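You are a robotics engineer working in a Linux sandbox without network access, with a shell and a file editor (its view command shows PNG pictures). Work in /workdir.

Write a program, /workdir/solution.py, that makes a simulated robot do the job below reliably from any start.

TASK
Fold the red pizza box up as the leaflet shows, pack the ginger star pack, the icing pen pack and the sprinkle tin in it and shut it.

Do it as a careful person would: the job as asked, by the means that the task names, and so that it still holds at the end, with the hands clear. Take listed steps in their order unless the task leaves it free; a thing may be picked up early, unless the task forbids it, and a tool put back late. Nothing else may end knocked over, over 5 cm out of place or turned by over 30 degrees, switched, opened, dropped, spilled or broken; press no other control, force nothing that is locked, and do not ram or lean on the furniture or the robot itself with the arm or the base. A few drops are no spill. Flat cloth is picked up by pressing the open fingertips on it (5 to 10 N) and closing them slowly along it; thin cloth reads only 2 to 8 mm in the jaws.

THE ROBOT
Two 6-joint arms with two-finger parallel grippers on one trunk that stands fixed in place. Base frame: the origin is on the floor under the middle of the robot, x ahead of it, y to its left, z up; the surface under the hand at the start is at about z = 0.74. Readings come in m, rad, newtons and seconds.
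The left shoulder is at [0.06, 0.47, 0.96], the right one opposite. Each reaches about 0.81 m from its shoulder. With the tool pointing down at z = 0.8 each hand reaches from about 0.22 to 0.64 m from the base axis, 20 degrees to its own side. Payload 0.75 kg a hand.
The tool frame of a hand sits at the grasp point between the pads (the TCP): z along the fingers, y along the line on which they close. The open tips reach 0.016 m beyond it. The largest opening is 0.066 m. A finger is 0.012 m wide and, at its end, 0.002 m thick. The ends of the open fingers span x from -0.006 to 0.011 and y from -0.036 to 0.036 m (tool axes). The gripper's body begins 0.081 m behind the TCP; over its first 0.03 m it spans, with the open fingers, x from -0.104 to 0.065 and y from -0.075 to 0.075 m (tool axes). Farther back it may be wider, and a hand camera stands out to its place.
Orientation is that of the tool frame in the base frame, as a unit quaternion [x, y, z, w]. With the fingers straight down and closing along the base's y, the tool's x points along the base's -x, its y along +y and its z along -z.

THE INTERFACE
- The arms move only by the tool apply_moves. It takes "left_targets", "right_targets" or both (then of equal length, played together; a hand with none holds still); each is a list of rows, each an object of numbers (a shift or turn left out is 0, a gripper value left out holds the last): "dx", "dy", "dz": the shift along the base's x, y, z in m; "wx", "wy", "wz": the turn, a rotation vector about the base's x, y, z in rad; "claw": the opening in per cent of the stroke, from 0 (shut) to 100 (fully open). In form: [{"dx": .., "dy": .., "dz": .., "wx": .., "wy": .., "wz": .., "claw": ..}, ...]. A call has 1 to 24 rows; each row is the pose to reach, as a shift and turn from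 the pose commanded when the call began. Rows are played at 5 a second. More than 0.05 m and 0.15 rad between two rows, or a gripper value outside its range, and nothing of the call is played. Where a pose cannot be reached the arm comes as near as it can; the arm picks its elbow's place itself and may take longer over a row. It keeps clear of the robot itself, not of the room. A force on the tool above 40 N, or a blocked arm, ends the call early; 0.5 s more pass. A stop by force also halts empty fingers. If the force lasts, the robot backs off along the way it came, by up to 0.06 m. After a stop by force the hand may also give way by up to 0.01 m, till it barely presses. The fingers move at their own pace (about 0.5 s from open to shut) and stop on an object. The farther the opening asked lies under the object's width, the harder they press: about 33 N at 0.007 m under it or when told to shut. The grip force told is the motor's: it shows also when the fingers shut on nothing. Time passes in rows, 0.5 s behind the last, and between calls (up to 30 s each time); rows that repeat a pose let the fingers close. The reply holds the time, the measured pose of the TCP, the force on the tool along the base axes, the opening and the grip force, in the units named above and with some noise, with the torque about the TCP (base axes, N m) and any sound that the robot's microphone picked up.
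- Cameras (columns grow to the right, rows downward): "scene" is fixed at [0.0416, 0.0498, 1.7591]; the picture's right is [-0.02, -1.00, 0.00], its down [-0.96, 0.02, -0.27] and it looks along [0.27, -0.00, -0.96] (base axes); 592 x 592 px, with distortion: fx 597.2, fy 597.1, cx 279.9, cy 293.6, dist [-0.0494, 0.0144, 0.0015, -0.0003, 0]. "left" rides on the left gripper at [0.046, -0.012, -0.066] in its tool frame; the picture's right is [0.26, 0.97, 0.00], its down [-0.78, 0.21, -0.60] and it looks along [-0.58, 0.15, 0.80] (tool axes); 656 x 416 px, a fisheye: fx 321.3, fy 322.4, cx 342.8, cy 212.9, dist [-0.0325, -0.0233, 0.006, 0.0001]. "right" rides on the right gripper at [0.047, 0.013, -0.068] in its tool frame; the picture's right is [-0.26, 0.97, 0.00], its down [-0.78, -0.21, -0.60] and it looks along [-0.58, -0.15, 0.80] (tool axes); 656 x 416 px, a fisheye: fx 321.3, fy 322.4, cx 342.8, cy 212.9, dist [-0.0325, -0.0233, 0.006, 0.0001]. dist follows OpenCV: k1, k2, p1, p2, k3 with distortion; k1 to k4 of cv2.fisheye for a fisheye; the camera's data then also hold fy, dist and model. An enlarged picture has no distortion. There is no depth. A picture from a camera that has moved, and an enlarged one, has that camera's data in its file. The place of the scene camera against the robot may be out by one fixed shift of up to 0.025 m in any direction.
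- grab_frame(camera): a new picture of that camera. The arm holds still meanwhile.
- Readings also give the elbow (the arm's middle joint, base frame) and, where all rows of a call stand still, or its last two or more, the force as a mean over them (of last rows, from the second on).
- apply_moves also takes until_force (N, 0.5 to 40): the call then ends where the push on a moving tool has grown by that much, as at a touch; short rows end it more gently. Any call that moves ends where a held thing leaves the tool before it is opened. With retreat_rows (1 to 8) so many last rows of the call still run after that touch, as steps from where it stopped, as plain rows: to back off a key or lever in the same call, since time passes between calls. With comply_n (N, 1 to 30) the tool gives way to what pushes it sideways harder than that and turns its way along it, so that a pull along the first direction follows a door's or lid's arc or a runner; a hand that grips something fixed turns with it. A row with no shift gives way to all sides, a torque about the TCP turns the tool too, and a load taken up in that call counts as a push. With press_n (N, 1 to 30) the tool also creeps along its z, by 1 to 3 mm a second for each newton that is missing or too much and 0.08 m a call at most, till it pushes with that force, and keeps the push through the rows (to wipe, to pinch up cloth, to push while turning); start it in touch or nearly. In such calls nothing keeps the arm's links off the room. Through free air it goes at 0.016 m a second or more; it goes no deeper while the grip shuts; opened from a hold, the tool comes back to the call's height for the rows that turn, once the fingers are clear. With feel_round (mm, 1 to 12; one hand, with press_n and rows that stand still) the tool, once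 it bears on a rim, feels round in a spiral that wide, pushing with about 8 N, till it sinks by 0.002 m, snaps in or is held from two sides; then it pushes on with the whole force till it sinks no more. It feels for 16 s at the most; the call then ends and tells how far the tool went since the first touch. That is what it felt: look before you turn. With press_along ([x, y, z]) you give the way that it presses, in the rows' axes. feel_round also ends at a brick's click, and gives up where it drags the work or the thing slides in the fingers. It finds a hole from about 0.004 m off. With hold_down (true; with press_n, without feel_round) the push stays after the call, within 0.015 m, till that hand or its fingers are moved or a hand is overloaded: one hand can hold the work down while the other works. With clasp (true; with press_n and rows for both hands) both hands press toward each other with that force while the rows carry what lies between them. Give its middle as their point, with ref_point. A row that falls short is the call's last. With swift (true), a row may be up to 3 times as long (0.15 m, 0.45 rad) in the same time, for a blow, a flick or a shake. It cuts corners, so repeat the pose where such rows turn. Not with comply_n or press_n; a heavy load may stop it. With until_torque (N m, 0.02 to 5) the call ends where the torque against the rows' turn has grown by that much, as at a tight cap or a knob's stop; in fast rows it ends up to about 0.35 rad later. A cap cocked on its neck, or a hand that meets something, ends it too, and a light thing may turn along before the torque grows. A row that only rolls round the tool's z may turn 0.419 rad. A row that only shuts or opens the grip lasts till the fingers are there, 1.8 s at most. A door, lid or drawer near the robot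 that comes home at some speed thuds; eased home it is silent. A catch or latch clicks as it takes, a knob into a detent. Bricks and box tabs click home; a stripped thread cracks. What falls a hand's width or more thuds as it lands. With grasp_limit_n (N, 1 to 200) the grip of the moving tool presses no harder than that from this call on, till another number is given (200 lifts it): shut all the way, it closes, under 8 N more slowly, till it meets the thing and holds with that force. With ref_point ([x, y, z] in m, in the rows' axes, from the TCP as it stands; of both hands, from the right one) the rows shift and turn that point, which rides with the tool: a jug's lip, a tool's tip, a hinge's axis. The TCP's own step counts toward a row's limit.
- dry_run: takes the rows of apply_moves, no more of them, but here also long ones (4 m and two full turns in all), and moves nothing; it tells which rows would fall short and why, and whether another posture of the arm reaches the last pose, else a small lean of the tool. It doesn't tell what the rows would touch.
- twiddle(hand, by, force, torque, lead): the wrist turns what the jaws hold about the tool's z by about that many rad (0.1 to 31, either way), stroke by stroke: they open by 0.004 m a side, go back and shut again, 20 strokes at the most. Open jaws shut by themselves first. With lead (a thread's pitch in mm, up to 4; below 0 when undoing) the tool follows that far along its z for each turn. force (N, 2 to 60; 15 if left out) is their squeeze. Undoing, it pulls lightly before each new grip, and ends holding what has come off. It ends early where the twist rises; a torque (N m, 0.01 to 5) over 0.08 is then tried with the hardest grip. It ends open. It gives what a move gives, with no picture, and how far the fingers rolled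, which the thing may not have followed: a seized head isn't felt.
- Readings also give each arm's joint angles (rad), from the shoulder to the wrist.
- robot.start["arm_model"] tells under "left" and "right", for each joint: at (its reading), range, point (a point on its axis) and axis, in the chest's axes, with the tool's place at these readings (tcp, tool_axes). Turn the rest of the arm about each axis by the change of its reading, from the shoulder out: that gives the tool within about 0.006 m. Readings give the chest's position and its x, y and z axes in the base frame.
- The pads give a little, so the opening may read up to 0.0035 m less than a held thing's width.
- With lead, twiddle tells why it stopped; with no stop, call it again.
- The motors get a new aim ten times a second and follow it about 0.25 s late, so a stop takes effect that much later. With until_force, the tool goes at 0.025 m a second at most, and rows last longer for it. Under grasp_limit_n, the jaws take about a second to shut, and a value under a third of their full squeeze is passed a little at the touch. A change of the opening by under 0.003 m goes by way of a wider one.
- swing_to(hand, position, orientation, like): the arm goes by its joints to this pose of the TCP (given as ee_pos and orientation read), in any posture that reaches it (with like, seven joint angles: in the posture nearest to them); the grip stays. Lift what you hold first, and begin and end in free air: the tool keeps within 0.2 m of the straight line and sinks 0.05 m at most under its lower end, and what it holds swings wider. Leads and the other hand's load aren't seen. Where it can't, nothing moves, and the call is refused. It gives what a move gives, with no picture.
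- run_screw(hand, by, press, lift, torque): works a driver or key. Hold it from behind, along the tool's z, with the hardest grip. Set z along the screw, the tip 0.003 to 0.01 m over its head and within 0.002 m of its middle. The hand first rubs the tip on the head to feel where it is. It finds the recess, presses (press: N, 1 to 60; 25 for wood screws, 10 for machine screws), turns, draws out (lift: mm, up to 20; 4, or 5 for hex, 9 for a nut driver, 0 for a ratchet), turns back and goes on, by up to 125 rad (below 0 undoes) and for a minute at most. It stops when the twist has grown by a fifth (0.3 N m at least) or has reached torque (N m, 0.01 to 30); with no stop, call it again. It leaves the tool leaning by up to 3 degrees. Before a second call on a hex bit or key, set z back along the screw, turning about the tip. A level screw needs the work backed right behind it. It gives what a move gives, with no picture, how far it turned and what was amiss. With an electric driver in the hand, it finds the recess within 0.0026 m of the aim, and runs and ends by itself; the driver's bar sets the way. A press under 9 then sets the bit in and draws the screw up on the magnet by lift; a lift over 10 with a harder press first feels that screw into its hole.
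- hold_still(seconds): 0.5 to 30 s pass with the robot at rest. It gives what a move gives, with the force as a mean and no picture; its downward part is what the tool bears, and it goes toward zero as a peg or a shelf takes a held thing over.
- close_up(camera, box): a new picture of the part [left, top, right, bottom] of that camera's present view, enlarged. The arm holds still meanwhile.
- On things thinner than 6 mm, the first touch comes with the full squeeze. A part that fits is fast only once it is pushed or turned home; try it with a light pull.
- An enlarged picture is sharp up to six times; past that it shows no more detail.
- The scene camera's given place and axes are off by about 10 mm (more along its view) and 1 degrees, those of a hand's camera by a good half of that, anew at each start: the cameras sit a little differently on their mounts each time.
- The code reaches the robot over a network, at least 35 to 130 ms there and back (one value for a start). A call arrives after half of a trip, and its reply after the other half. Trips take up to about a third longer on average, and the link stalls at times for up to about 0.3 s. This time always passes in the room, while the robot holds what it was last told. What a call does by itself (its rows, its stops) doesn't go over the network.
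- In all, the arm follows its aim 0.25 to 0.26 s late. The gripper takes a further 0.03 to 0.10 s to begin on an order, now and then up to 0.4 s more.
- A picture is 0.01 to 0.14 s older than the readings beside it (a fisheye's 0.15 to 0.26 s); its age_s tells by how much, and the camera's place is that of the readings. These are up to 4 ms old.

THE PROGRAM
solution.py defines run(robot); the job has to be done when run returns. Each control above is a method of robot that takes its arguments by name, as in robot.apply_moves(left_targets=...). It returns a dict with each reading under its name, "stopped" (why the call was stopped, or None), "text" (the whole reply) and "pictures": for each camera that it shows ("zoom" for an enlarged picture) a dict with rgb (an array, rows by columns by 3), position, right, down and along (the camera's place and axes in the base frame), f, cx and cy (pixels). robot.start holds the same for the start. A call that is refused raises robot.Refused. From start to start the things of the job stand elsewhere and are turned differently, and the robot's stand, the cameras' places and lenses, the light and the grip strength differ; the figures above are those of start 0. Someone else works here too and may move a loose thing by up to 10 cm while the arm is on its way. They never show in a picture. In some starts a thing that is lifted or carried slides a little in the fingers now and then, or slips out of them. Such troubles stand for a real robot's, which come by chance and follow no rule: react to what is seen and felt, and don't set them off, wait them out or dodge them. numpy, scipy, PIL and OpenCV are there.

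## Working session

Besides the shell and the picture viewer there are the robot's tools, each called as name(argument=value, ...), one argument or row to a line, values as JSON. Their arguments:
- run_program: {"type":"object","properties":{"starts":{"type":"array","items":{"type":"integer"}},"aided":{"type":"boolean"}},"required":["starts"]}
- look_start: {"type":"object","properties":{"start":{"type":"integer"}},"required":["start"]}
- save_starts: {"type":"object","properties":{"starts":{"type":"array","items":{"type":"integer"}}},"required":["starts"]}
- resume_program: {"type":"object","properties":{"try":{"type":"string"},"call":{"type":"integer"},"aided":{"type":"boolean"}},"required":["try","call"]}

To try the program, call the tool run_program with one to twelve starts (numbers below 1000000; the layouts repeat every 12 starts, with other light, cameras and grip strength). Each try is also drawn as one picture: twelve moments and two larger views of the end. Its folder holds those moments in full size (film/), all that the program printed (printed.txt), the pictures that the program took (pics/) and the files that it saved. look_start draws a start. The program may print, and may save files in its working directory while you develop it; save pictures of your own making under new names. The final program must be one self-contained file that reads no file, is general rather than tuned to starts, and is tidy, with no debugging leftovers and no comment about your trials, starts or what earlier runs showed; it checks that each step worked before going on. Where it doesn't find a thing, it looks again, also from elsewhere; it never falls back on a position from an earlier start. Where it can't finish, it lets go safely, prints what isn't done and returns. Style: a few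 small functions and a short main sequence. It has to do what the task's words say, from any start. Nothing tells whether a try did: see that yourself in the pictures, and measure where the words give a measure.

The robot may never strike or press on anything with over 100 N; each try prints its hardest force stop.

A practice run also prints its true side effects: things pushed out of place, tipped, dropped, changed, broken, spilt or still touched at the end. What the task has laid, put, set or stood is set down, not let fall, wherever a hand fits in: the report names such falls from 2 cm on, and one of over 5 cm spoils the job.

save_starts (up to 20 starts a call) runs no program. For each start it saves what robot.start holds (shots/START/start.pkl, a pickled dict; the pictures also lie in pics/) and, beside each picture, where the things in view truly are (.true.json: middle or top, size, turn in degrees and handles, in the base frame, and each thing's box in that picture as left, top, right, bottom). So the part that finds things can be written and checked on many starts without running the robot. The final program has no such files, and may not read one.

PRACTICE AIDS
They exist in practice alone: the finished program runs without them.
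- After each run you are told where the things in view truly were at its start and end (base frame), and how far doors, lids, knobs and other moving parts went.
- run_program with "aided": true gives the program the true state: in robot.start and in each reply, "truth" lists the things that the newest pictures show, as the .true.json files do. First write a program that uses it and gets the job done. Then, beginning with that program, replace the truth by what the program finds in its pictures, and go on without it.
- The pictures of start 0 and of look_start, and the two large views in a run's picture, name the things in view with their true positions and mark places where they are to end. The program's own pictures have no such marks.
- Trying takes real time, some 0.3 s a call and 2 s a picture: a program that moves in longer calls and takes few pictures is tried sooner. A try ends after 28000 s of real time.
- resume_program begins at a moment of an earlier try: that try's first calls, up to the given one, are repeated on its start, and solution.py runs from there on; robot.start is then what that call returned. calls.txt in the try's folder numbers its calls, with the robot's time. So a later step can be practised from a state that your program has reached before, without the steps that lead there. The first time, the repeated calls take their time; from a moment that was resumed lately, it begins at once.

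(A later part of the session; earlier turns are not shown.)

View /workdir/runs/042_start10/film.png

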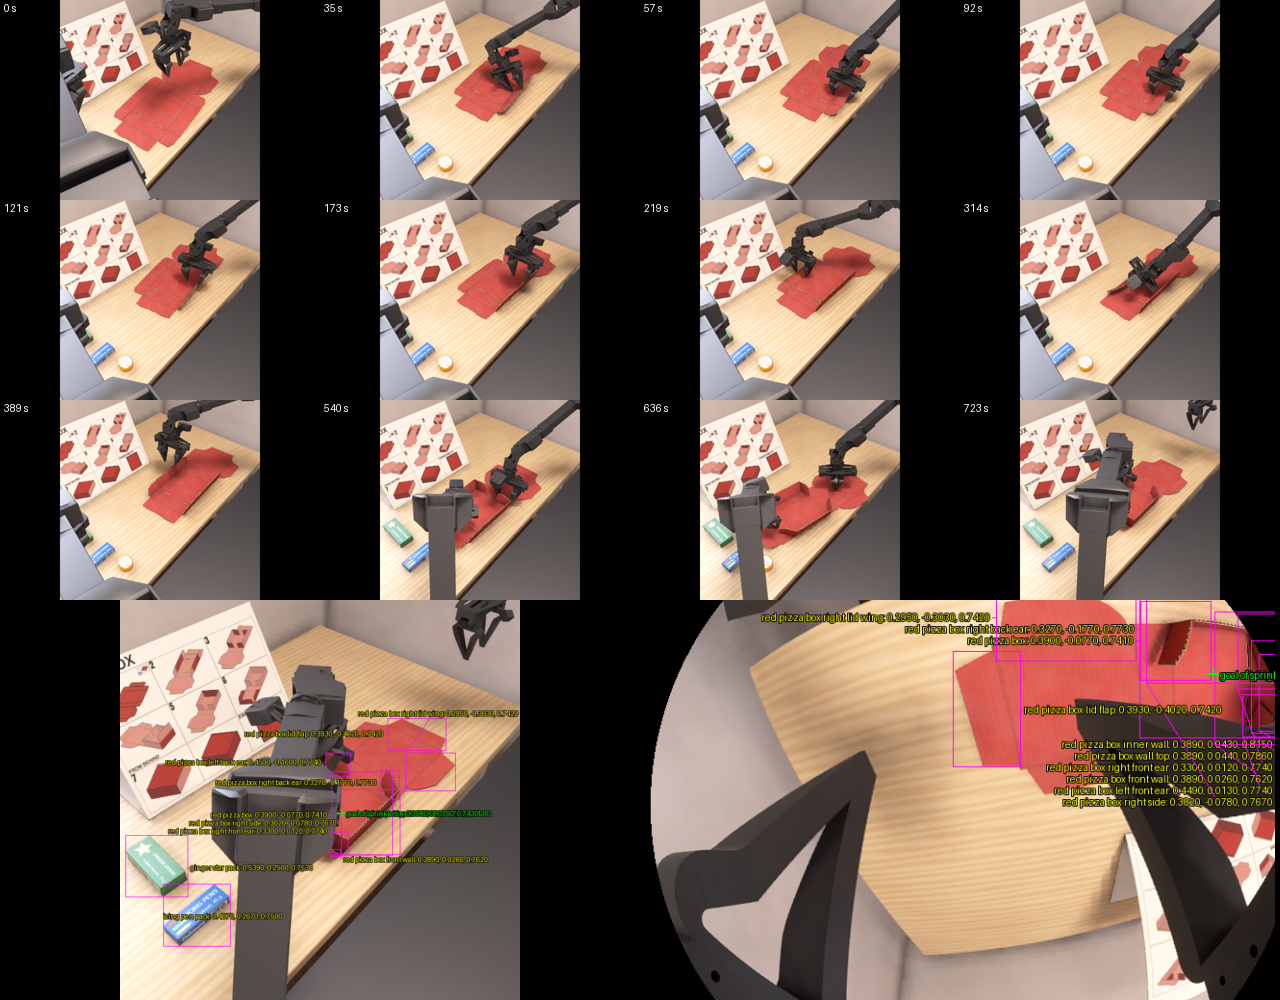

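```bash
cd /workdir
grep -n -i "refus" runs/042_start5/calls.txt | head; sed -n 150,185p runs/042_start5/calls.txt | cut -c1-220; echo; grep -n -i "stop" runs/042_start9/calls.txt | head -5 | cut -c1-250
```

```text
150 258.4 s apply_moves
151 259.6 s apply_moves
152 261.0 s apply_moves
153 266.6 s apply_moves
154 267.3 s apply_moves
155 272.8 s apply_moves
156 276.7 s apply_moves
157 277.8 s apply_moves
158 278.6 s apply_moves
159 279.4 s apply_moves
160 280.5 s apply_moves
161 281.7 s apply_moves
162 285.3 s apply_moves
163 286.6 s apply_moves
164 288.0 s apply_moves
165 289.4 s apply_moves
166 290.7 s apply_moves
167 292.1 s apply_moves
168 295.9 s apply_moves
169 298.1 s apply_moves
170 300.8 s apply_moves
171 302.2 s apply_moves
172 303.7 s apply_moves
173 308.5 s apply_moves
174 309.2 s apply_moves
175 310.6 s apply_moves
176 311.8 s apply_moves
177 317.3 s apply_moves
178 322.1 s apply_moves
179 322.8 s apply_moves
180 327.3 s apply_moves
181 328.3 s apply_moves
182 329.0 s apply_moves
183 330.4 s apply_moves
184 335.8 s apply_moves
185 339.0 s apply_moves
```

View /workdir/runs/042_start5/film.png

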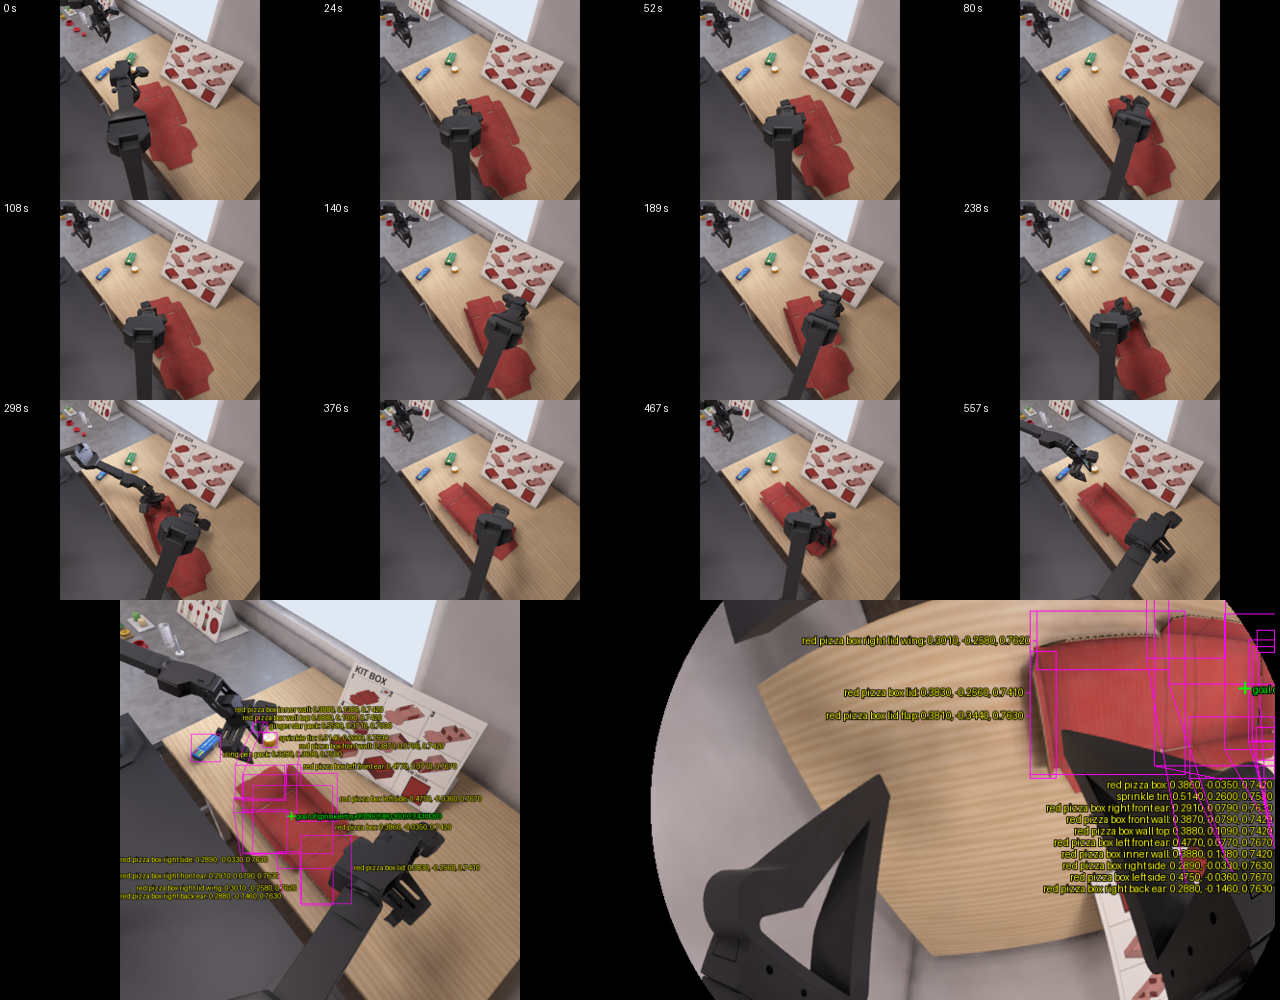

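```bash
cd /workdir && for s in 9 10 5; do echo "== $s"; grep -n -i -E "roll|inner|front" runs/041_start$s/log.txt | cut -c1-200 | head -24; done; cat parts/d_see.py parts/e_calibrate.py
```

```text
== 9
28: closed:0/0 b3 w61 G4, closed:0/-0 b2 w60 G8, leant:1/-1 b2 w55 G0, => roll t=602/528 r-1 c=0.6 | 408 -209 0.4  inner=-1 top=1 
29: closed:1/-1 b2 w60 G1, closed:1/-0 b0 w58 G9, leant:1/-1 b-1 w54 G0, => roll t=626/555 r-1 c=0.6 | 408 -209 0.4  inner=-1 top=1 
30: closed:1/-1 b4 w62 G6, closed:1/-1 b1 w59 G10, leant:2/-2 b-0 w54 G0, => roll t=651/581 r-1 c=0.6 | 408 -209 0.9  inner=-2 top=2 
31: closed:2/-2 b4 w62 G10, leant:4/-2 b3 w57 G0, => roll t=675/602 r-1 c=0.6 | 408 -209 0.9  inner=-2 top=4 
52:  swept | 418 -62 1.6 3 side-=100 back=2 inner=1 ear-+=52 top=9 front=-12 | l -55 106 40 / 106 40 e[28 32  2] G25 F[-9 29 11]
53:ear t=827/754 | 418 -59 1.4  back=0 ear-+=28 top=7 front=-0 
56:  plan front 1.0
58:  front | 391 -39 0.1  side-=78 inner=4 top=11 front=8 | l 2 179 20 / 132 67 e[2 1 0] G0 F[ 0  1 -5]
59:  front | 391 -39 0.1  side-=55 inner=8 ear-+=41 top=17 front=28 | l 1 159 59 / 112 106 e[ 1  4 -3] G0 F[ 0  3 -5]
60:  front | 391 -39 0.1  side-=50 ear-+=65 front=56 | l 2 123 86 / 77 133 e[3 2 0] G0 F[-6  6  1]
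61:  front | 391 -39 0.1  side-=53 ear-+=88 front=84 ear++=87 | l 4 82 95 / 35 141 e[4 2 2] G0 F[-4  6  2]
62:  front | 391 -39 0.1  side-=57 ear-+=107 front=97 ear++=108 | l 4 61 90 / 15 136 e[4 0 5] G0 F[-4  6  3]
63:  front | 391 -39 0.1  side-=60 inner=12 ear-+=116 top=21 front=100 ear++=122 | l 4 51 84 / 5 132 e[ 4 -1  8] G0 F[-4  4  6]
64:  front | 391 -39 0.1  side-=63 top=24 ear++=118 | l 3 47 86 / 47 86 e[ 3 -4  9] G24 F[ 2 -1  7]
65:  front | 391 -39 0.1  side-=66 inner=14 ear-+=126 top=37 ear++=127 | l 4 42 74 / 42 74 e[ 4 -4 10] G24 F[-4  6  5]
66:  front | 391 -39 0.1  side-=69 ear-+=137 top=49 side+=69 ear++=137 | l 3 36 68 / 94 66 e[ 3 -9 15] G1 F[-3  4  8]
67:  front | 391 -39 0.1  side-=73 ear-+=140 top=52 side+=73 ear++=140 | l 3 39 64 / 79 62 e[  3 -10  22] G0 F[-7 10 20]
68:  front | 391 -39 0.1  inner=16 ear-+=142 ear++=142 | l 3 39 63 / 75 61 e[  3 -14  28] G0 F[-1 -1 22]
69:  front | 391 -39 0.1  side-=75 top=55 side+=74 | l 3 39 62 / 70 60 e[  3 -20  33] G1 F[ 1 -5 20]
70:  front | 391 -39 0.1  ear-+=143 top=58 ear++=144 | l 3 41 61 / 64 59 e[  3 -25  37] G4 F[  6 -12  18]
71:  front | 391 -39 0.1  side-=77 top=62 front=98 side+=77 | l 3 45 60 / 62 59 e[  3 -27  38] G2 F[  5 -13  19]
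72:  front | 391 -39 0.1  inner=12 top=66 | l 3 50 60 / 62 59 e[  3 -28  38] G2 F[  5 -11  19]
73:  front | 391 -39 0.1  side-=79 inner=10 ear-+=145 top=68 side+=79 ear++=145 | l 3 56 58 / 60 58 e[  3 -25  38] G2 F[ 2 -9 22]
74:  opened | 391 -39 0.1  side-=81 inner=8 ear-+=140 top=73 front=94 side+=81 ear++=140 | l 3 71 58 / 48 60 e[  3 -24  38] G0 F[ 2 -8 18]
== 10
23: closed:0/0 b3 w61 G6, closed:0/0 b3 w60 G10, leant:8/-2 b2 w53 G0, => roll t=463/442 r-1 c=0.8 | 393 -210 -0.1  top=8 inner=-2 
24: closed:8/-1 b6 w63 G6, leant:42/14 b4 w58 G4, => roll t=486/463 r-1 c=0.7 | 393 -210 0.3  top=17 inner=-1 
25: closed:17/-1 b4 w60 G2, closed:17/-1 b4 w58 G5, leant:52/13 b3 w53 G4, => roll t=510/485 r-1 c=0.8 | 393 -211 0.5  top=23 inner=1 
50:  plan front 0.8
52:  front | 391 -39 -0.3  front=7 top=28 | l -0 172 31 / 125 78 e[ 0  0 -3] G0 F[ 1  0 -6]
53:  front | 391 -39 -0.3  front=26 top=38 inner=6 | l -0 149 64 / 102 110 e[ 0  2 -5] G0 F[ 0  1 -5]
54:  front | 391 -39 -0.3  front=51 top=40 | l 3 114 86 / 67 133 e[ 3  3 -2] G0 F[-7  6  0]
55:  front | 391 -39 -0.3  side-=78 front=79 ear-+=87 ear++=88 | l 3 70 90 / 24 137 e[3 1 0] G0 F[-6  6  1]
56:  front | 391 -39 -0.3  front=89 ear-+=93 inner=7 ear++=102 | l 3 56 87 / 10 134 e[ 3 -2  4] G0 F[-5  6  4]
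57:  front | 391 -39 -0.3  front=92 ear-+=99 side+=65 inner=10 ear++=109 | l 3 50 83 / 4 130 e[ 3 -2  7] G0 F[-3  5  5]
58:  front | 391 -39 -0.3  front=90 ear-+=96 top=46 side+=70 inner=12 ear++=106 | l 3 46 84 / 46 84 e[ 3 -5  6] G18 F[ 2 -2  6]
59:  front | 391 -39 -0.3  side-=81 front=92 ear-+=99 side+=74 inner=25 ear++=113 | l 4 43 72 / 43 72 e[ 3 -2  8] G19 F[-5 10  6]
60:  front | 391 -39 -0.3  front=31 ear-+=79 top=86 side+=78 ear++=76 | l 4 43 58 / 101 58 e[ 4 -2  6] G0 F[-7  8  4]
61:  front | 391 -39 -0.3  side-=88 front=44 ear-+=98 top=97 side+=85 inner=21 ear++=105 | l 4 45 55 / 86 55 e[ 4 -4 13] G2 F[-8 11 15]
62:  front | 391 -39 -0.3  ear-+=108 ear++=111 | l 4 47 56 / 84 55 e[ 4 -5 21] G2 F[-2  1 23]
63:  front | 391 -39 -0.3  front=47 ear-+=120 ear++=120 | l 4 51 56 / 82 55 e[ 4 -7 28] G3 F[-2  0 22]
64:  front | 391 -39 -0.3  front=49 ear-+=132 ear++=129 | l 4 57 55 / 81 55 e[ 4 -9 32] G3 F[-3  1 26]
65:  front | 391 -39 -0.3  ear-+=140 side+=86 inner=20 ear++=135 | l 4 61 55 / 80 55 e[  4 -10  34] G4 F[-2  1 25]
66:  front | 391 -39 -0.5  ear-+=142 top=99 inner=18 ear++=137 | l 4 64 56 / 79 55 e[  4 -12  35] G12 F[-1  0 25]
67:  front | 391 -40 -0.5  ear-+=140 | l 4 65 56 / 80 55 e[  4 -12  35] G24 F[-7  5 24]
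68:  opened | 391 -40 -0.5  side-=85 front=43 ear-+=119 top=102 side+=83 ear++=120 | l 4 86 54 / 59 55 e[  5 -12  34] G2 F[-6  5 20]
69:front t=741/704 | 390 -41 -0.5  side-=82 front=49 ear-+=80 back=-0 ear--=2 top=68 side+=77 inner=12 ear++=78 ear+-=79 lid=0 wing-=0 flap=1 wing+=0 | r 0 -42 56 / -42 56 e[-1  1  1] G18 F[ 0  1 -3]
72: => wing+ t=812/768 r+1 c=0.5 | 390 -40 -1.3  inner=11 wing+=21 
81:carried | 390 -39 -0.1  front=47 
== 5
28: closed:0/0 b2 w61 G3, closed:0/-0 b1 w59 G7, closed:0/-0 b-1 w58 G12, leant:1/8 b-3 w50 G0, => roll t=580/535 r-1 c=0.7 | 407 -211 1.3  top=1 inner=8 
29: closed:1/8 b6 w63 G6, leant:2/16 b-5 w54 G0, => roll t=603/557 r-1 c=0.7 | 405 -222 1.3  top=2 inner=16 
54:  plan front 0.9
56:  front | 392 -38 0.5  front=7 top=7 inner=20 | l -1 175 28 / 128 74 e[ 0  1 -2] G0 F[ 0  0 -6]
57:  front | 392 -38 0.5  front=27 top=11 inner=27 | l -1 155 62 / 108 109 e[ 0  4 -4] G1 F[ 0  2 -6]
58:  front | 392 -38 0.5  side-=79 front=52 top=13 inner=31 | l 2 119 87 / 72 134 e[ 2  4 -1] G1 F[-5  6  0]
59:  front | 392 -38 0.5  side-=77 ear-+=87 front=80 ear++=84 | l 2 76 93 / 29 139 e[2 2 1] G0 F[-5  6  2]
60:  front | 392 -38 0.5  ear-+=93 front=91 top=14 inner=36 ear++=101 | l 2 55 86 / 9 132 e[ 2 -1  6] G0 F[-4  5  4]
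61:  front | 392 -38 0.5  ear-+=108 front=94 top=18 inner=44 side+=68 ear++=110 | l 2 46 78 / 1 125 e[ 2 -2  9] G0 F[-4  4  7]
62:  front | 392 -38 0.5  ear-+=99 front=92 inner=49 side+=72 ear++=104 | l 2 43 79 / 43 79 e[ 2 -4  9] G21 F[ 1 -2  6]
63:  front | 392 -39 0.5  ear-+=119 front=96 inner=56 side+=74 ear++=112 | l 2 40 70 / 40 70 e[ 2 -5 14] G20 F[-6  6 10]
64:  front | 392 -39 0.5  side-=78 ear-+=75 front=44 inner=92 side+=77 ear++=78 | l 2 41 62 / 100 61 e[ 2 -6 16] G0 F[-5  7 12]
65:  front | 392 -39 0.5  ear-+=100 front=60 top=17 ear++=103 | l 1 42 63 / 83 62 e[ 2 -7 21] G1 F[-5  5 19]
66:  front | 392 -39 0.5  side-=81 ear-+=111 front=67 side+=81 ear++=114 | l 1 39 63 / 76 61 e[  2 -15  28] G0 F[ 1 -7 24]
67:  front | 392 -39 0.5  side-=84 ear-+=116 front=70 side+=83 ear++=120 | l 1 42 62 / 72 60 e[  2 -18  33] G0 F[ 2 -7 21]
68:  front | 392 -39 0.5  side-=86 ear-+=122 front=74 inner=94 side+=86 ear++=126 | l 2 47 60 / 68 59 e[  2 -21  36] G0 F[ 2 -8 23]
69:  front | 392 -39 0.5  side-=88 ear-+=125 front=76 side+=89 ear++=130 | l 1 50 59 / 66 58 e[  2 -23  37] G0 F[  2 -10  21]
70:  front | 392 -39 0.5  ear-+=127 ear++=132 | l 2 55 58 / 66 58 e[  2 -24  37] G0 F[  3 -10  21]
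71:  front | 392 -39 0.5  side-=91 front=78 side+=92 ear++=134 | l 2 62 57 / 65 57 e[  2 -21  37] G0 F[-1 -4 21]
72:  opened | 392 -39 0.5  ear-+=106 front=64 inner=103 ear++=115 | l 2 78 56 / 53 58 e[  2 -19  36] G0 F[ 0 -4 19]
73:front t=830/768 | 391 -40 0.5  side-=80 ear--=2 ear-+=79 back=0 wing-=0 front=51 top=10 lid=-0 inner=78 side+=79 ear+-=78 flap=1 wing+=0 ear++=80 | r 1 -44 57 / -44 57 e[0 0 2] G21 F[-1 -1 -3]
74: closed:0 b6 w51 G0, closed:0 b5 w49 G5, closed:0 b4 w48 G11, leant:7 b4 w41 G0, => wing+ t=874/808 r+1 c=0.6 | 391 -41 0.5  top=6 inner=58 wing+=7 
87:carried | 390 -38 0.5  front=48 
102:end t=1202/1130 | 391 -33 0.3  side-=80 ear--=2 ear-+=78 back=-0 wing-=89 front=48 top=6 lid=0 inner=58 side+=79 ear+-=78 flap=83 wing+=86 ear++=79 | r -93 -334 240 / -400 240 e[-1  0  0] G0 F[ 0 

# ---------------------------------------------------------------- seeing

def picture_axes(picture):
    left, _, right = np.linalg.svd(np.array([picture["right"], picture["down"], picture["along"]], float).T)
    return left @ right


def sample(image, pixels):
    flat = pixels.reshape(-1, 1, 2).astype(np.float32)
    parts = [cv2.remap(image, flat[i:i + 30000], None, cv2.INTER_LINEAR) for i in range(0, len(flat), 30000)]
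    return np.concatenate(parts).reshape(pixels.shape[:-1] + image.shape[2:])


class View:
    """A picture of a hand's fisheye camera and the joint readings at which it was taken."""

    def __init__(self, picture, arm, q):
        self.arm, self.q, self.rgb = arm, q, np.asarray(picture["rgb"])
        self.focal, self.centre = vec(picture["f"], picture["fy"]), vec(picture["cx"], picture["cy"])
        self.lens = np.r_[np.asarray(picture["dist"], float)[3::-1], 1]
        smooth = cv2.GaussianBlur(self.rgb.astype(np.float32), (0, 0), 0.7)
        self.redness = smooth @ vec(1, -2, 1).astype(np.float32) / (smooth.sum(-1) + 20)

    def camera(self):
        return self.arm.camera(self.q)

    def project(self, points, camera=None):
        eye, spin = camera or self.camera()
        local = (points - eye) @ spin
        off = np.hypot(local[..., 0], local[..., 1]) + 1e-9
        angle = np.minimum(np.arctan2(off, local[..., 2]), 1.5)
        return self.centre + self.focal * local[..., :2] * (angle * np.polyval(self.lens, angle ** 2) / off)[..., None]

    def sees(self, pixels):
        return sample(self.arm.mask, pixels) > 0.99

    def normals(self, points, along, outward, camera=None):
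        """Pixels of edge points, their outward normals in the picture, and pixels per metre outward."""
        pixels = self.project(points, camera)
        tangent = self.project(points + along * 1e-4, camera) - pixels + 1e-12
        normals = unit(tangent @ np.array([[0, 1], [-1, 0]]))
        scale = ((self.project(points + outward * 1e-4, camera) - pixels) * normals).sum(1) / 1e-4
        return pixels, normals * np.where(scale < 0, -1, 1)[:, None], np.abs(scale) + 1e-6


def find_steps(image, pixels, normals, reach):
    """Where the image drops most steeply along each normal, and by how much."""
    offsets = np.arange(-reach - 1.5, reach + 1.6, 0.5)
    profile = sample(image, pixels[:, None] + normals[:, None] * offsets[:, None])
    drop = profile[:, :-4] - profile[:, 4:]
    best, each = drop[:, 1:-1].argmax(1) + 1, np.arange(len(pixels))
    before, peak, after = (drop[each, best + k] for k in (-1, 0, 1))
    shift = np.clip((after - before) / (2 * np.maximum(2 * peak - before - after, 1e-6)), -1, 1)
    return pixels + normals * (offsets[best + 2] + shift / 2)[:, None], peak


class Edges:
    """The rims of the box that a view should show as red against not red, and where it does show them."""

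    def __init__(self, view, box, reach):
        self.view, self.pieces = view, []
        frames, eye = box.frames(), view.camera()[0]
        local, owner, points, along, outward = [], [], [], [], []
        for index, (name, panel) in enumerate(PANELS.items()):
            spin, shift = frames[name]
            local.append(panel.rim + EZ * np.sign(spin[:, 2] @ (eye - spin @ panel.rim[0] - shift)) * CARD / 2)
            owner.append(np.full(len(panel.rim), index))
            points.append(local[-1] @ spin.T + shift)
            outward.append(panel.rim_normals @ spin.T)
            along.append(np.cross(outward[-1], spin[:, 2]))
        local, owner, points, along, outward = map(np.concatenate, (local, owner, points, along, outward))
        pixels, normals, scale = view.normals(points, along, outward)
        step = outward * (2 / scale)[:, None]
        which, face = cast(frames, eye, points - step)
        shown = (which == owner) & face & ~cast(frames, eye, points + step)[1] & view.sees(pixels)
        found, drop = find_steps(view.redness, pixels, normals, reach)
        good = shown & (drop > 0.05) & view.sees(found)
        self.expected = np.bincount(owner[shown], minlength=len(PANELS))
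        self.local, self.owner, self.found, self.normals = local[good], owner[good], found[good], normals[good]

    def misses(self, frames, camera):
        """How many pixels each rim point lies from the edge found for it."""
        spins, shifts = (np.array(part)[self.owner] for part in zip(*frames.values()))
        points = np.einsum("nij,nj->ni", spins, self.local) + shifts
        return ((self.view.project(points, camera) - self.found) * self.normals).sum(1)


def fit(misses, x, expected, spread, noise):
    """Least squares that gives little weight to misses far beyond the noise, with a prior on x."""
    for _ in range(5):
        now = misses(x)
        slopes = np.array([misses(x + step) - now for step in np.diag(spread * 1e-3)]) * 1e3
        weighted = slopes / (noise ** 2 + now ** 2)
        x = x - spread * np.linalg.solve(weighted @ slopes.T + np.eye(len(x)), weighted @ now + (x - expected) / spread)
    return x


# ---------------------------------------------------------------- finding the blank and calibrating the arms

ERROR_SPREAD = np.r_[[0.02] * 3, [0.04] * 3, [0.006] * 3, [0.012] * 3, [0.006] * 3, [0.008] * 3]
CELL = 0.004
GROUND = np.stack(np.broadcast_arrays(np.arange(0.05, 0.9, CELL)[:, None], np.arange(-0.9, 0.7, CELL), TABLE), -1)


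def finger_outline(s):
    """Points, tangents and outward directions of the outline of an open finger's end, in tool axes."""
    lines = [((8.5, 34.5, 16), (13.8, 44.8, -9), (1, 1, 0)), ((8.5, 33, 16), (-1.1, 32.9, 15.7), (0, -1, 1)),
             ((-1.1, 32.9, 15.7), (-13.3, 36, -19.3), (-1, 0, 0))]
    rows = [(a + (b - a) * t, unit(b - a), out) for a, b, out in np.array(lines) * vec(1, s, 1) / 1000
            for t in np.linspace(0.15, 0.9, 10)]
    return np.array(rows).transpose(1, 0, 2)


def mounted(arm, error):
    return arm.mount[0] + error[12:15], rotation(error[15:]) @ arm.mount[1]


def find_fingers(arm, views):
    """Mask the fingers, which stay dark in all views, and return the misfit of their outline as a function."""
    view, value = views[0], np.max([v.rgb.max(-1) for v in views], 0).astype(np.float32)
    dark = -np.log(cv2.GaussianBlur(value, (0, 0), 0.7) + 40)
    free = (value > 0.5 * np.percentile(value, 70)).astype(np.uint8)
    arm.mask = cv2.erode(free, np.ones((9, 9)), borderValue=0).astype(np.float32)
    shifts, found, normals = np.mgrid[-60:61:2, -60:61:2].reshape(2, -1).T[:, None], [], []
    for s in (1, -1):
        pixels, out, _ = view.normals(*finger_outline(s), mounted(arm, np.zeros(18)))
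        steps = sample(dark, pixels - 3 * out + shifts) - sample(dark, pixels + 3 * out + shifts)
        found.append(find_steps(dark, pixels + shifts[np.clip(steps, -0.3, 0.3).mean(1).argmax()], out, 8)[0])
        normals.append(out)
    points = np.vstack([finger_outline(s)[0] for s in (1, -1)])
    return lambda error: ((view.project(points, mounted(arm, error)) - np.vstack(found)) * np.vstack(normals)).sum(1)


def locate_blank(views):
    """Match the flat blank's shape to the red on the table."""
    evidence = np.zeros(GROUND.shape[:2], np.float32)
    for view in views:
        pixels = view.project(GROUND)
        evidence += view.sees(pixels) * np.where(sample(view.redness, pixels) > 0.15, 1, -1)
    evidence, best = np.pad(np.sign(evidence), 100), (0, None)
    for yaw in np.radians(np.arange(-180, 180, 3)):
        shape = np.zeros((201, 201), np.uint8)
        for panel in PANELS.values():
            corners = (panel.corners @ rotation(EZ * yaw).T)[:, 1::-1] / CELL + 100
            cv2.fillPoly(shape, [np.round(corners).astype(np.int32)], 1)
        pattern = 2.0 * shape - cv2.dilate(shape, np.ones((13, 13)))
        score = cv2.matchTemplate(evidence, pattern.astype(np.float32), cv2.TM_CCORR) / np.abs(pattern).sum()
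        if score.max() > best[0]:
            best = score.max(), Box(vec(*GROUND[np.unravel_index(score.argmax(), score.shape)][:2], yaw))
    return best[1] if best[0] > 0.5 else None


def fit_arm(arm, views, box, reaches, box_spread):
    """Find the arm's errors and the flat blank's place that explain all views. Returns the median miss in pixels."""
    fingers, first = find_fingers(arm, views), box.pose.copy()

    def misses(x):
        frames = Box(x[18:]).frames()
        return np.concatenate([e.misses(frames, arm.camera(e.view.q, x[:18])) for e in edges] + [fingers(x[:18])] * 3)

    for reach in reaches:
        edges, noise = [Edges(view, box, reach) for view in views], max(reach / 4, 1)
        x = fit(misses, np.r_[arm.error, box.pose], np.r_[np.zeros(18), first],
                np.r_[ERROR_SPREAD, box_spread * vec(1, 1, 3)], noise)
        arm.error, box.pose = x[:18], x[18:]
    return np.median(np.abs(misses(x)))


def glance(arm, target, heading, lean, distance):
    """The aim from which the camera sees the target. The heading of its gaze (degrees) and the tool's lean
    (outward, sideways) count from the line between shoulder and target."""
    out = unit((target - arm.shoulder) * vec(1, 1, 0))
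    tool = axes(lean[0] * out + lean[1] * np.cross(EZ, out) - EZ, turn(EZ, 90 + heading) @ out)
    return Aim(target + tool @ (TIP - arm.mount[0] - distance * vec(-0.4, 0, 0.92)), tool)


def survey(arm):
    """Look over the table from high up until the blank is found."""
    views = []
    for y, lean in ((0.12, 0.4), (0.28, 0.1), (0.42, -0.2)):
        arm.travel(Aim(vec(0.3, y * arm.side, 1.06), axes(vec(-0.2, -lean * arm.side, -1), EY)), 0, 0.01)
        views.append(arm.look())
        find_fingers(arm, views)
        box = len(views) > 1 and locate_blank(views)
        if box:
            return box, views
    raise Failed("the flat box was not found")


def calibrate(arm, box, views, box_spread):
    """Look at the flat blank in many postures and fit the arm's errors to it."""
    fit_arm(arm, views, box, (40, 25, 12, 6), 4 * box_spread)
    for y, heading, lean, distance in CALIBRATION_LOOKS:
        aim = glance(arm, box.at(0, y if arm.side < 0 else 30 - 0.7 * y), -heading * arm.side, (lean[0], lean[1] * arm.side), distance)
        if arm.comfort(aim) > 0.3 and arm.travel(aim, TABLE + 0.08, 0.01):
            views.append(arm.look())
    if fit_arm(arm, views, box, (25, 12, 6, 3, 3), box_spread) > 0.8:
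        raise Failed(f"the {arm.name} arm could not be calibrated")


CALIBRATION_LOOKS = [(-160, 0, (0, 0), 0.32), (-160, 60, (0.2, 0.4), 0.28), (-120, 100, (0, -0.3), 0.3),
                     (-60, 60, (0.4, 0), 0.28), (60, 50, (0.3, 0), 0.3), (60, 0, (0.6, -0.4), 0.3),
                     (0, -50, (0.5, 0.4), 0.3), (-100, -90, (0.2, 0), 0.28), (-160, -40, (0, -0.4), 0.26),
                     (-100, 20, (0, 0), 0.24)]
```

```bash
cd /workdir && cat tmp/load.py tmp/plan.py tmp/dry.py mk.sh
```

```text
import pickle,glob,sys
exec(''.join(open(f).read() for f in sorted(glob.glob('/workdir/parts/[a-y]_*.py')))+open('/workdir/src/dbg.py').read().replace("open('log.txt','w')","sys.stdout"))
class Mock:
    def __init__(s,n=10): s.start=pickle.load(open(f'/workdir/shots/{n}/start.pkl','rb'))
def restore(path,n=10,name='right'):
    d=pickle.load(open(path,'rb')); m=Mock(n); arm=Arm(m,name); arm.error=d['error']; arm.mask=d['mask']
    return arm,[View(dict(m.start['pictures'][name],rgb=v['rgb']),arm,v['q']) for v in d['views']],d
exec(open('/workdir/tmp/load.py').read())
m=Mock(10); arms=[Arm(m,'right'),Arm(m,'left')]
def NOTE(tag,f=None): global LAST; LAST=tag
import sys
for x,y,yaw in eval(sys.argv[1]):
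    t=time.time(); b=Box(vec(x,y,np.radians(yaw))); out=[]
    def fl(b,n):
        try: f=Flap(arms,b,n); out.append('%s %s%+d %.1f'%(nm(n),f.arm.name[0],f.finger,f.comfort))
        except Failed: out.append(nm(n)+' X')
    for s in(1,-1): fl(b,('side',s))
    b=b.bent({('side',1):82,('side',-1):82})
    for e in(-1,1):
        for s in(1,-1):
            a,aims=plan_ear(arms,b,('ear',s,e),160); out.append('e%+d%+d %s %.1f/%.0f'%(s,e,a.name[0],LAST[1],np.degrees(np.arccos(-aims[0].tool[2,2]))))
    b=b.bent({('ear',s,e):85 for s in(1,-1) for e in(1,-1)}); fl(b,'roll'); b=b.bent({'top':22})
    chains = [Chain(b, ["front", "top", "inner"], [52.9, 7.1, 49.7], finger) for finger in (1, -1)]
    o,c=choose((arm, sum(front_stages(c), [])[::3], c) for c in chains for arm in arms); out.append('front %s %.1f'%(o and o[0].name[0],c))
    b=b.bent({'front':90,'top':90,'inner':90})
    for n in(('wing',1),('wing',-1),'flap'): fl(b,n)
    b=b.bent({('wing',1):85,('wing',-1):85,'flap':80})
    o,c=choose((arms[0], lid_lift(b, finger)) for finger in (1, -1)); out.append('lift %.1f'%c)
    o,c=choose((arms[0], lid_push(c)[::2], c) for c in lid_chains(b.bent({'back':14}))); out.append('push %.1f'%c)
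    o,c=choose(((arms[1], lid_tuck(b, finger)) for finger in (1, -1))); out.append('tuck %.1f'%c)
    print(x,y,yaw,' | '.join(out),'%.1fs'%(time.time()-t))
# offline smoke test: python3 tmp/dry.py  (ideal arm; fake box folds by script)
import pickle,numpy as np,os,sys
os.chdir('/workdir/tmp')
src=open('/workdir/solution.py').read(); exec(src)
class Fake:
    def __init__(s,n):
        s.start=pickle.load(open(f'/workdir/shots/{n}/start.pkl','rb')); s.r=dict(s.start,stopped=None,text='',truth=[]); s.start['truth']=[]; s.n=0
    def apply_moves(s,left_targets=None,right_targets=None,**k):
        s.n+=1
        for nm_,rows in(('left',left_targets),('right',right_targets)):
            if not rows: continue
            assert len(rows)<=24; prev=np.zeros(6)
            for r in rows:
                v=np.array([r[k] for k in('dx','dy','dz','wx','wy','wz')]); assert np.linalg.norm((v-prev)[:3])<.05,(v,prev); assert np.linalg.norm(rotvec(rotation(v[3:])@rotation(prev[3:]).T))<.15; prev=v
            a=G.left if nm_=='left' else G.right; tcp,tool=forward(a.q)[:2]
            s.r=dict(s.r); s.r[nm_+'_ee_pos']=tcp+a.shoulder; s.r[nm_+'_orientation']=Rotation.from_matrix(tool).as_quat(); s.r[nm_+'_grip_width']=r['claw']*.00066; s.r['time_s']+=len(rows)*.2+.5
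        return s.r
    def grab_frame(s,camera): return dict(pictures=s.start['pictures'],truth=[])
    def hold_still(s,seconds): return s.r
def fake_init(s,robot):
    global G; G=s; s.robot=robot; s.name='x'; s.arms=s.right,s.left=Arm(robot,'right'),Arm(robot,'left'); s.last=s.right; s.shots=[]; s.d={}; s.tilt=0; s.box=Box(vec(.42,0,.05),{'front':0}); s.things={}
Rig.__init__=fake_init; Rig.true=lambda s,r=None:s.box
def after(name,fx,cls=None):
    f=getattr(cls,name) if cls else globals()[name]
    def w(*a,**k): r=f(*a,**k); fx(*a); return r
    setattr(cls,name,w) if cls else globals().__setitem__(name,w)
def bump(f,*a): n=f.name; G.box.angles[n]=min(G.box.angles.get(n,0)+(20 if not a else 45),84)
after('pinch',bump,Flap); after('bend',bump,Flap)
after('drag_box',lambda a,b,g:G.box.pose.__setitem__(slice(0,2),g)); after('carry_box',lambda a,b,g:G.box.pose.__setitem__(slice(0,3),g))
after('ears',lambda g,e,t:G.box.angles.update({('ear',s,e):85 for s in(1,-1)})); after('fold_front',lambda *a:G.box.angles.update(front=90,top=90,inner=90))
LOOK=lambda arm,box:box.angles.update(back=14)
rb=Fake(9); G0=None; run(rb); print(rb.n,'calls',rb.r['time_s'])
#!/bin/bash
# ./mk.sh            final program
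# ./mk.sh exp.py     parts + debugging helpers + experiment
cd /workdir
if [ -z "$1" ]; then cat parts/[a-z]_*.py > solution.py; else cat parts/[a-y]_*.py src/dbg.py "$1" > solution.py; fi
```

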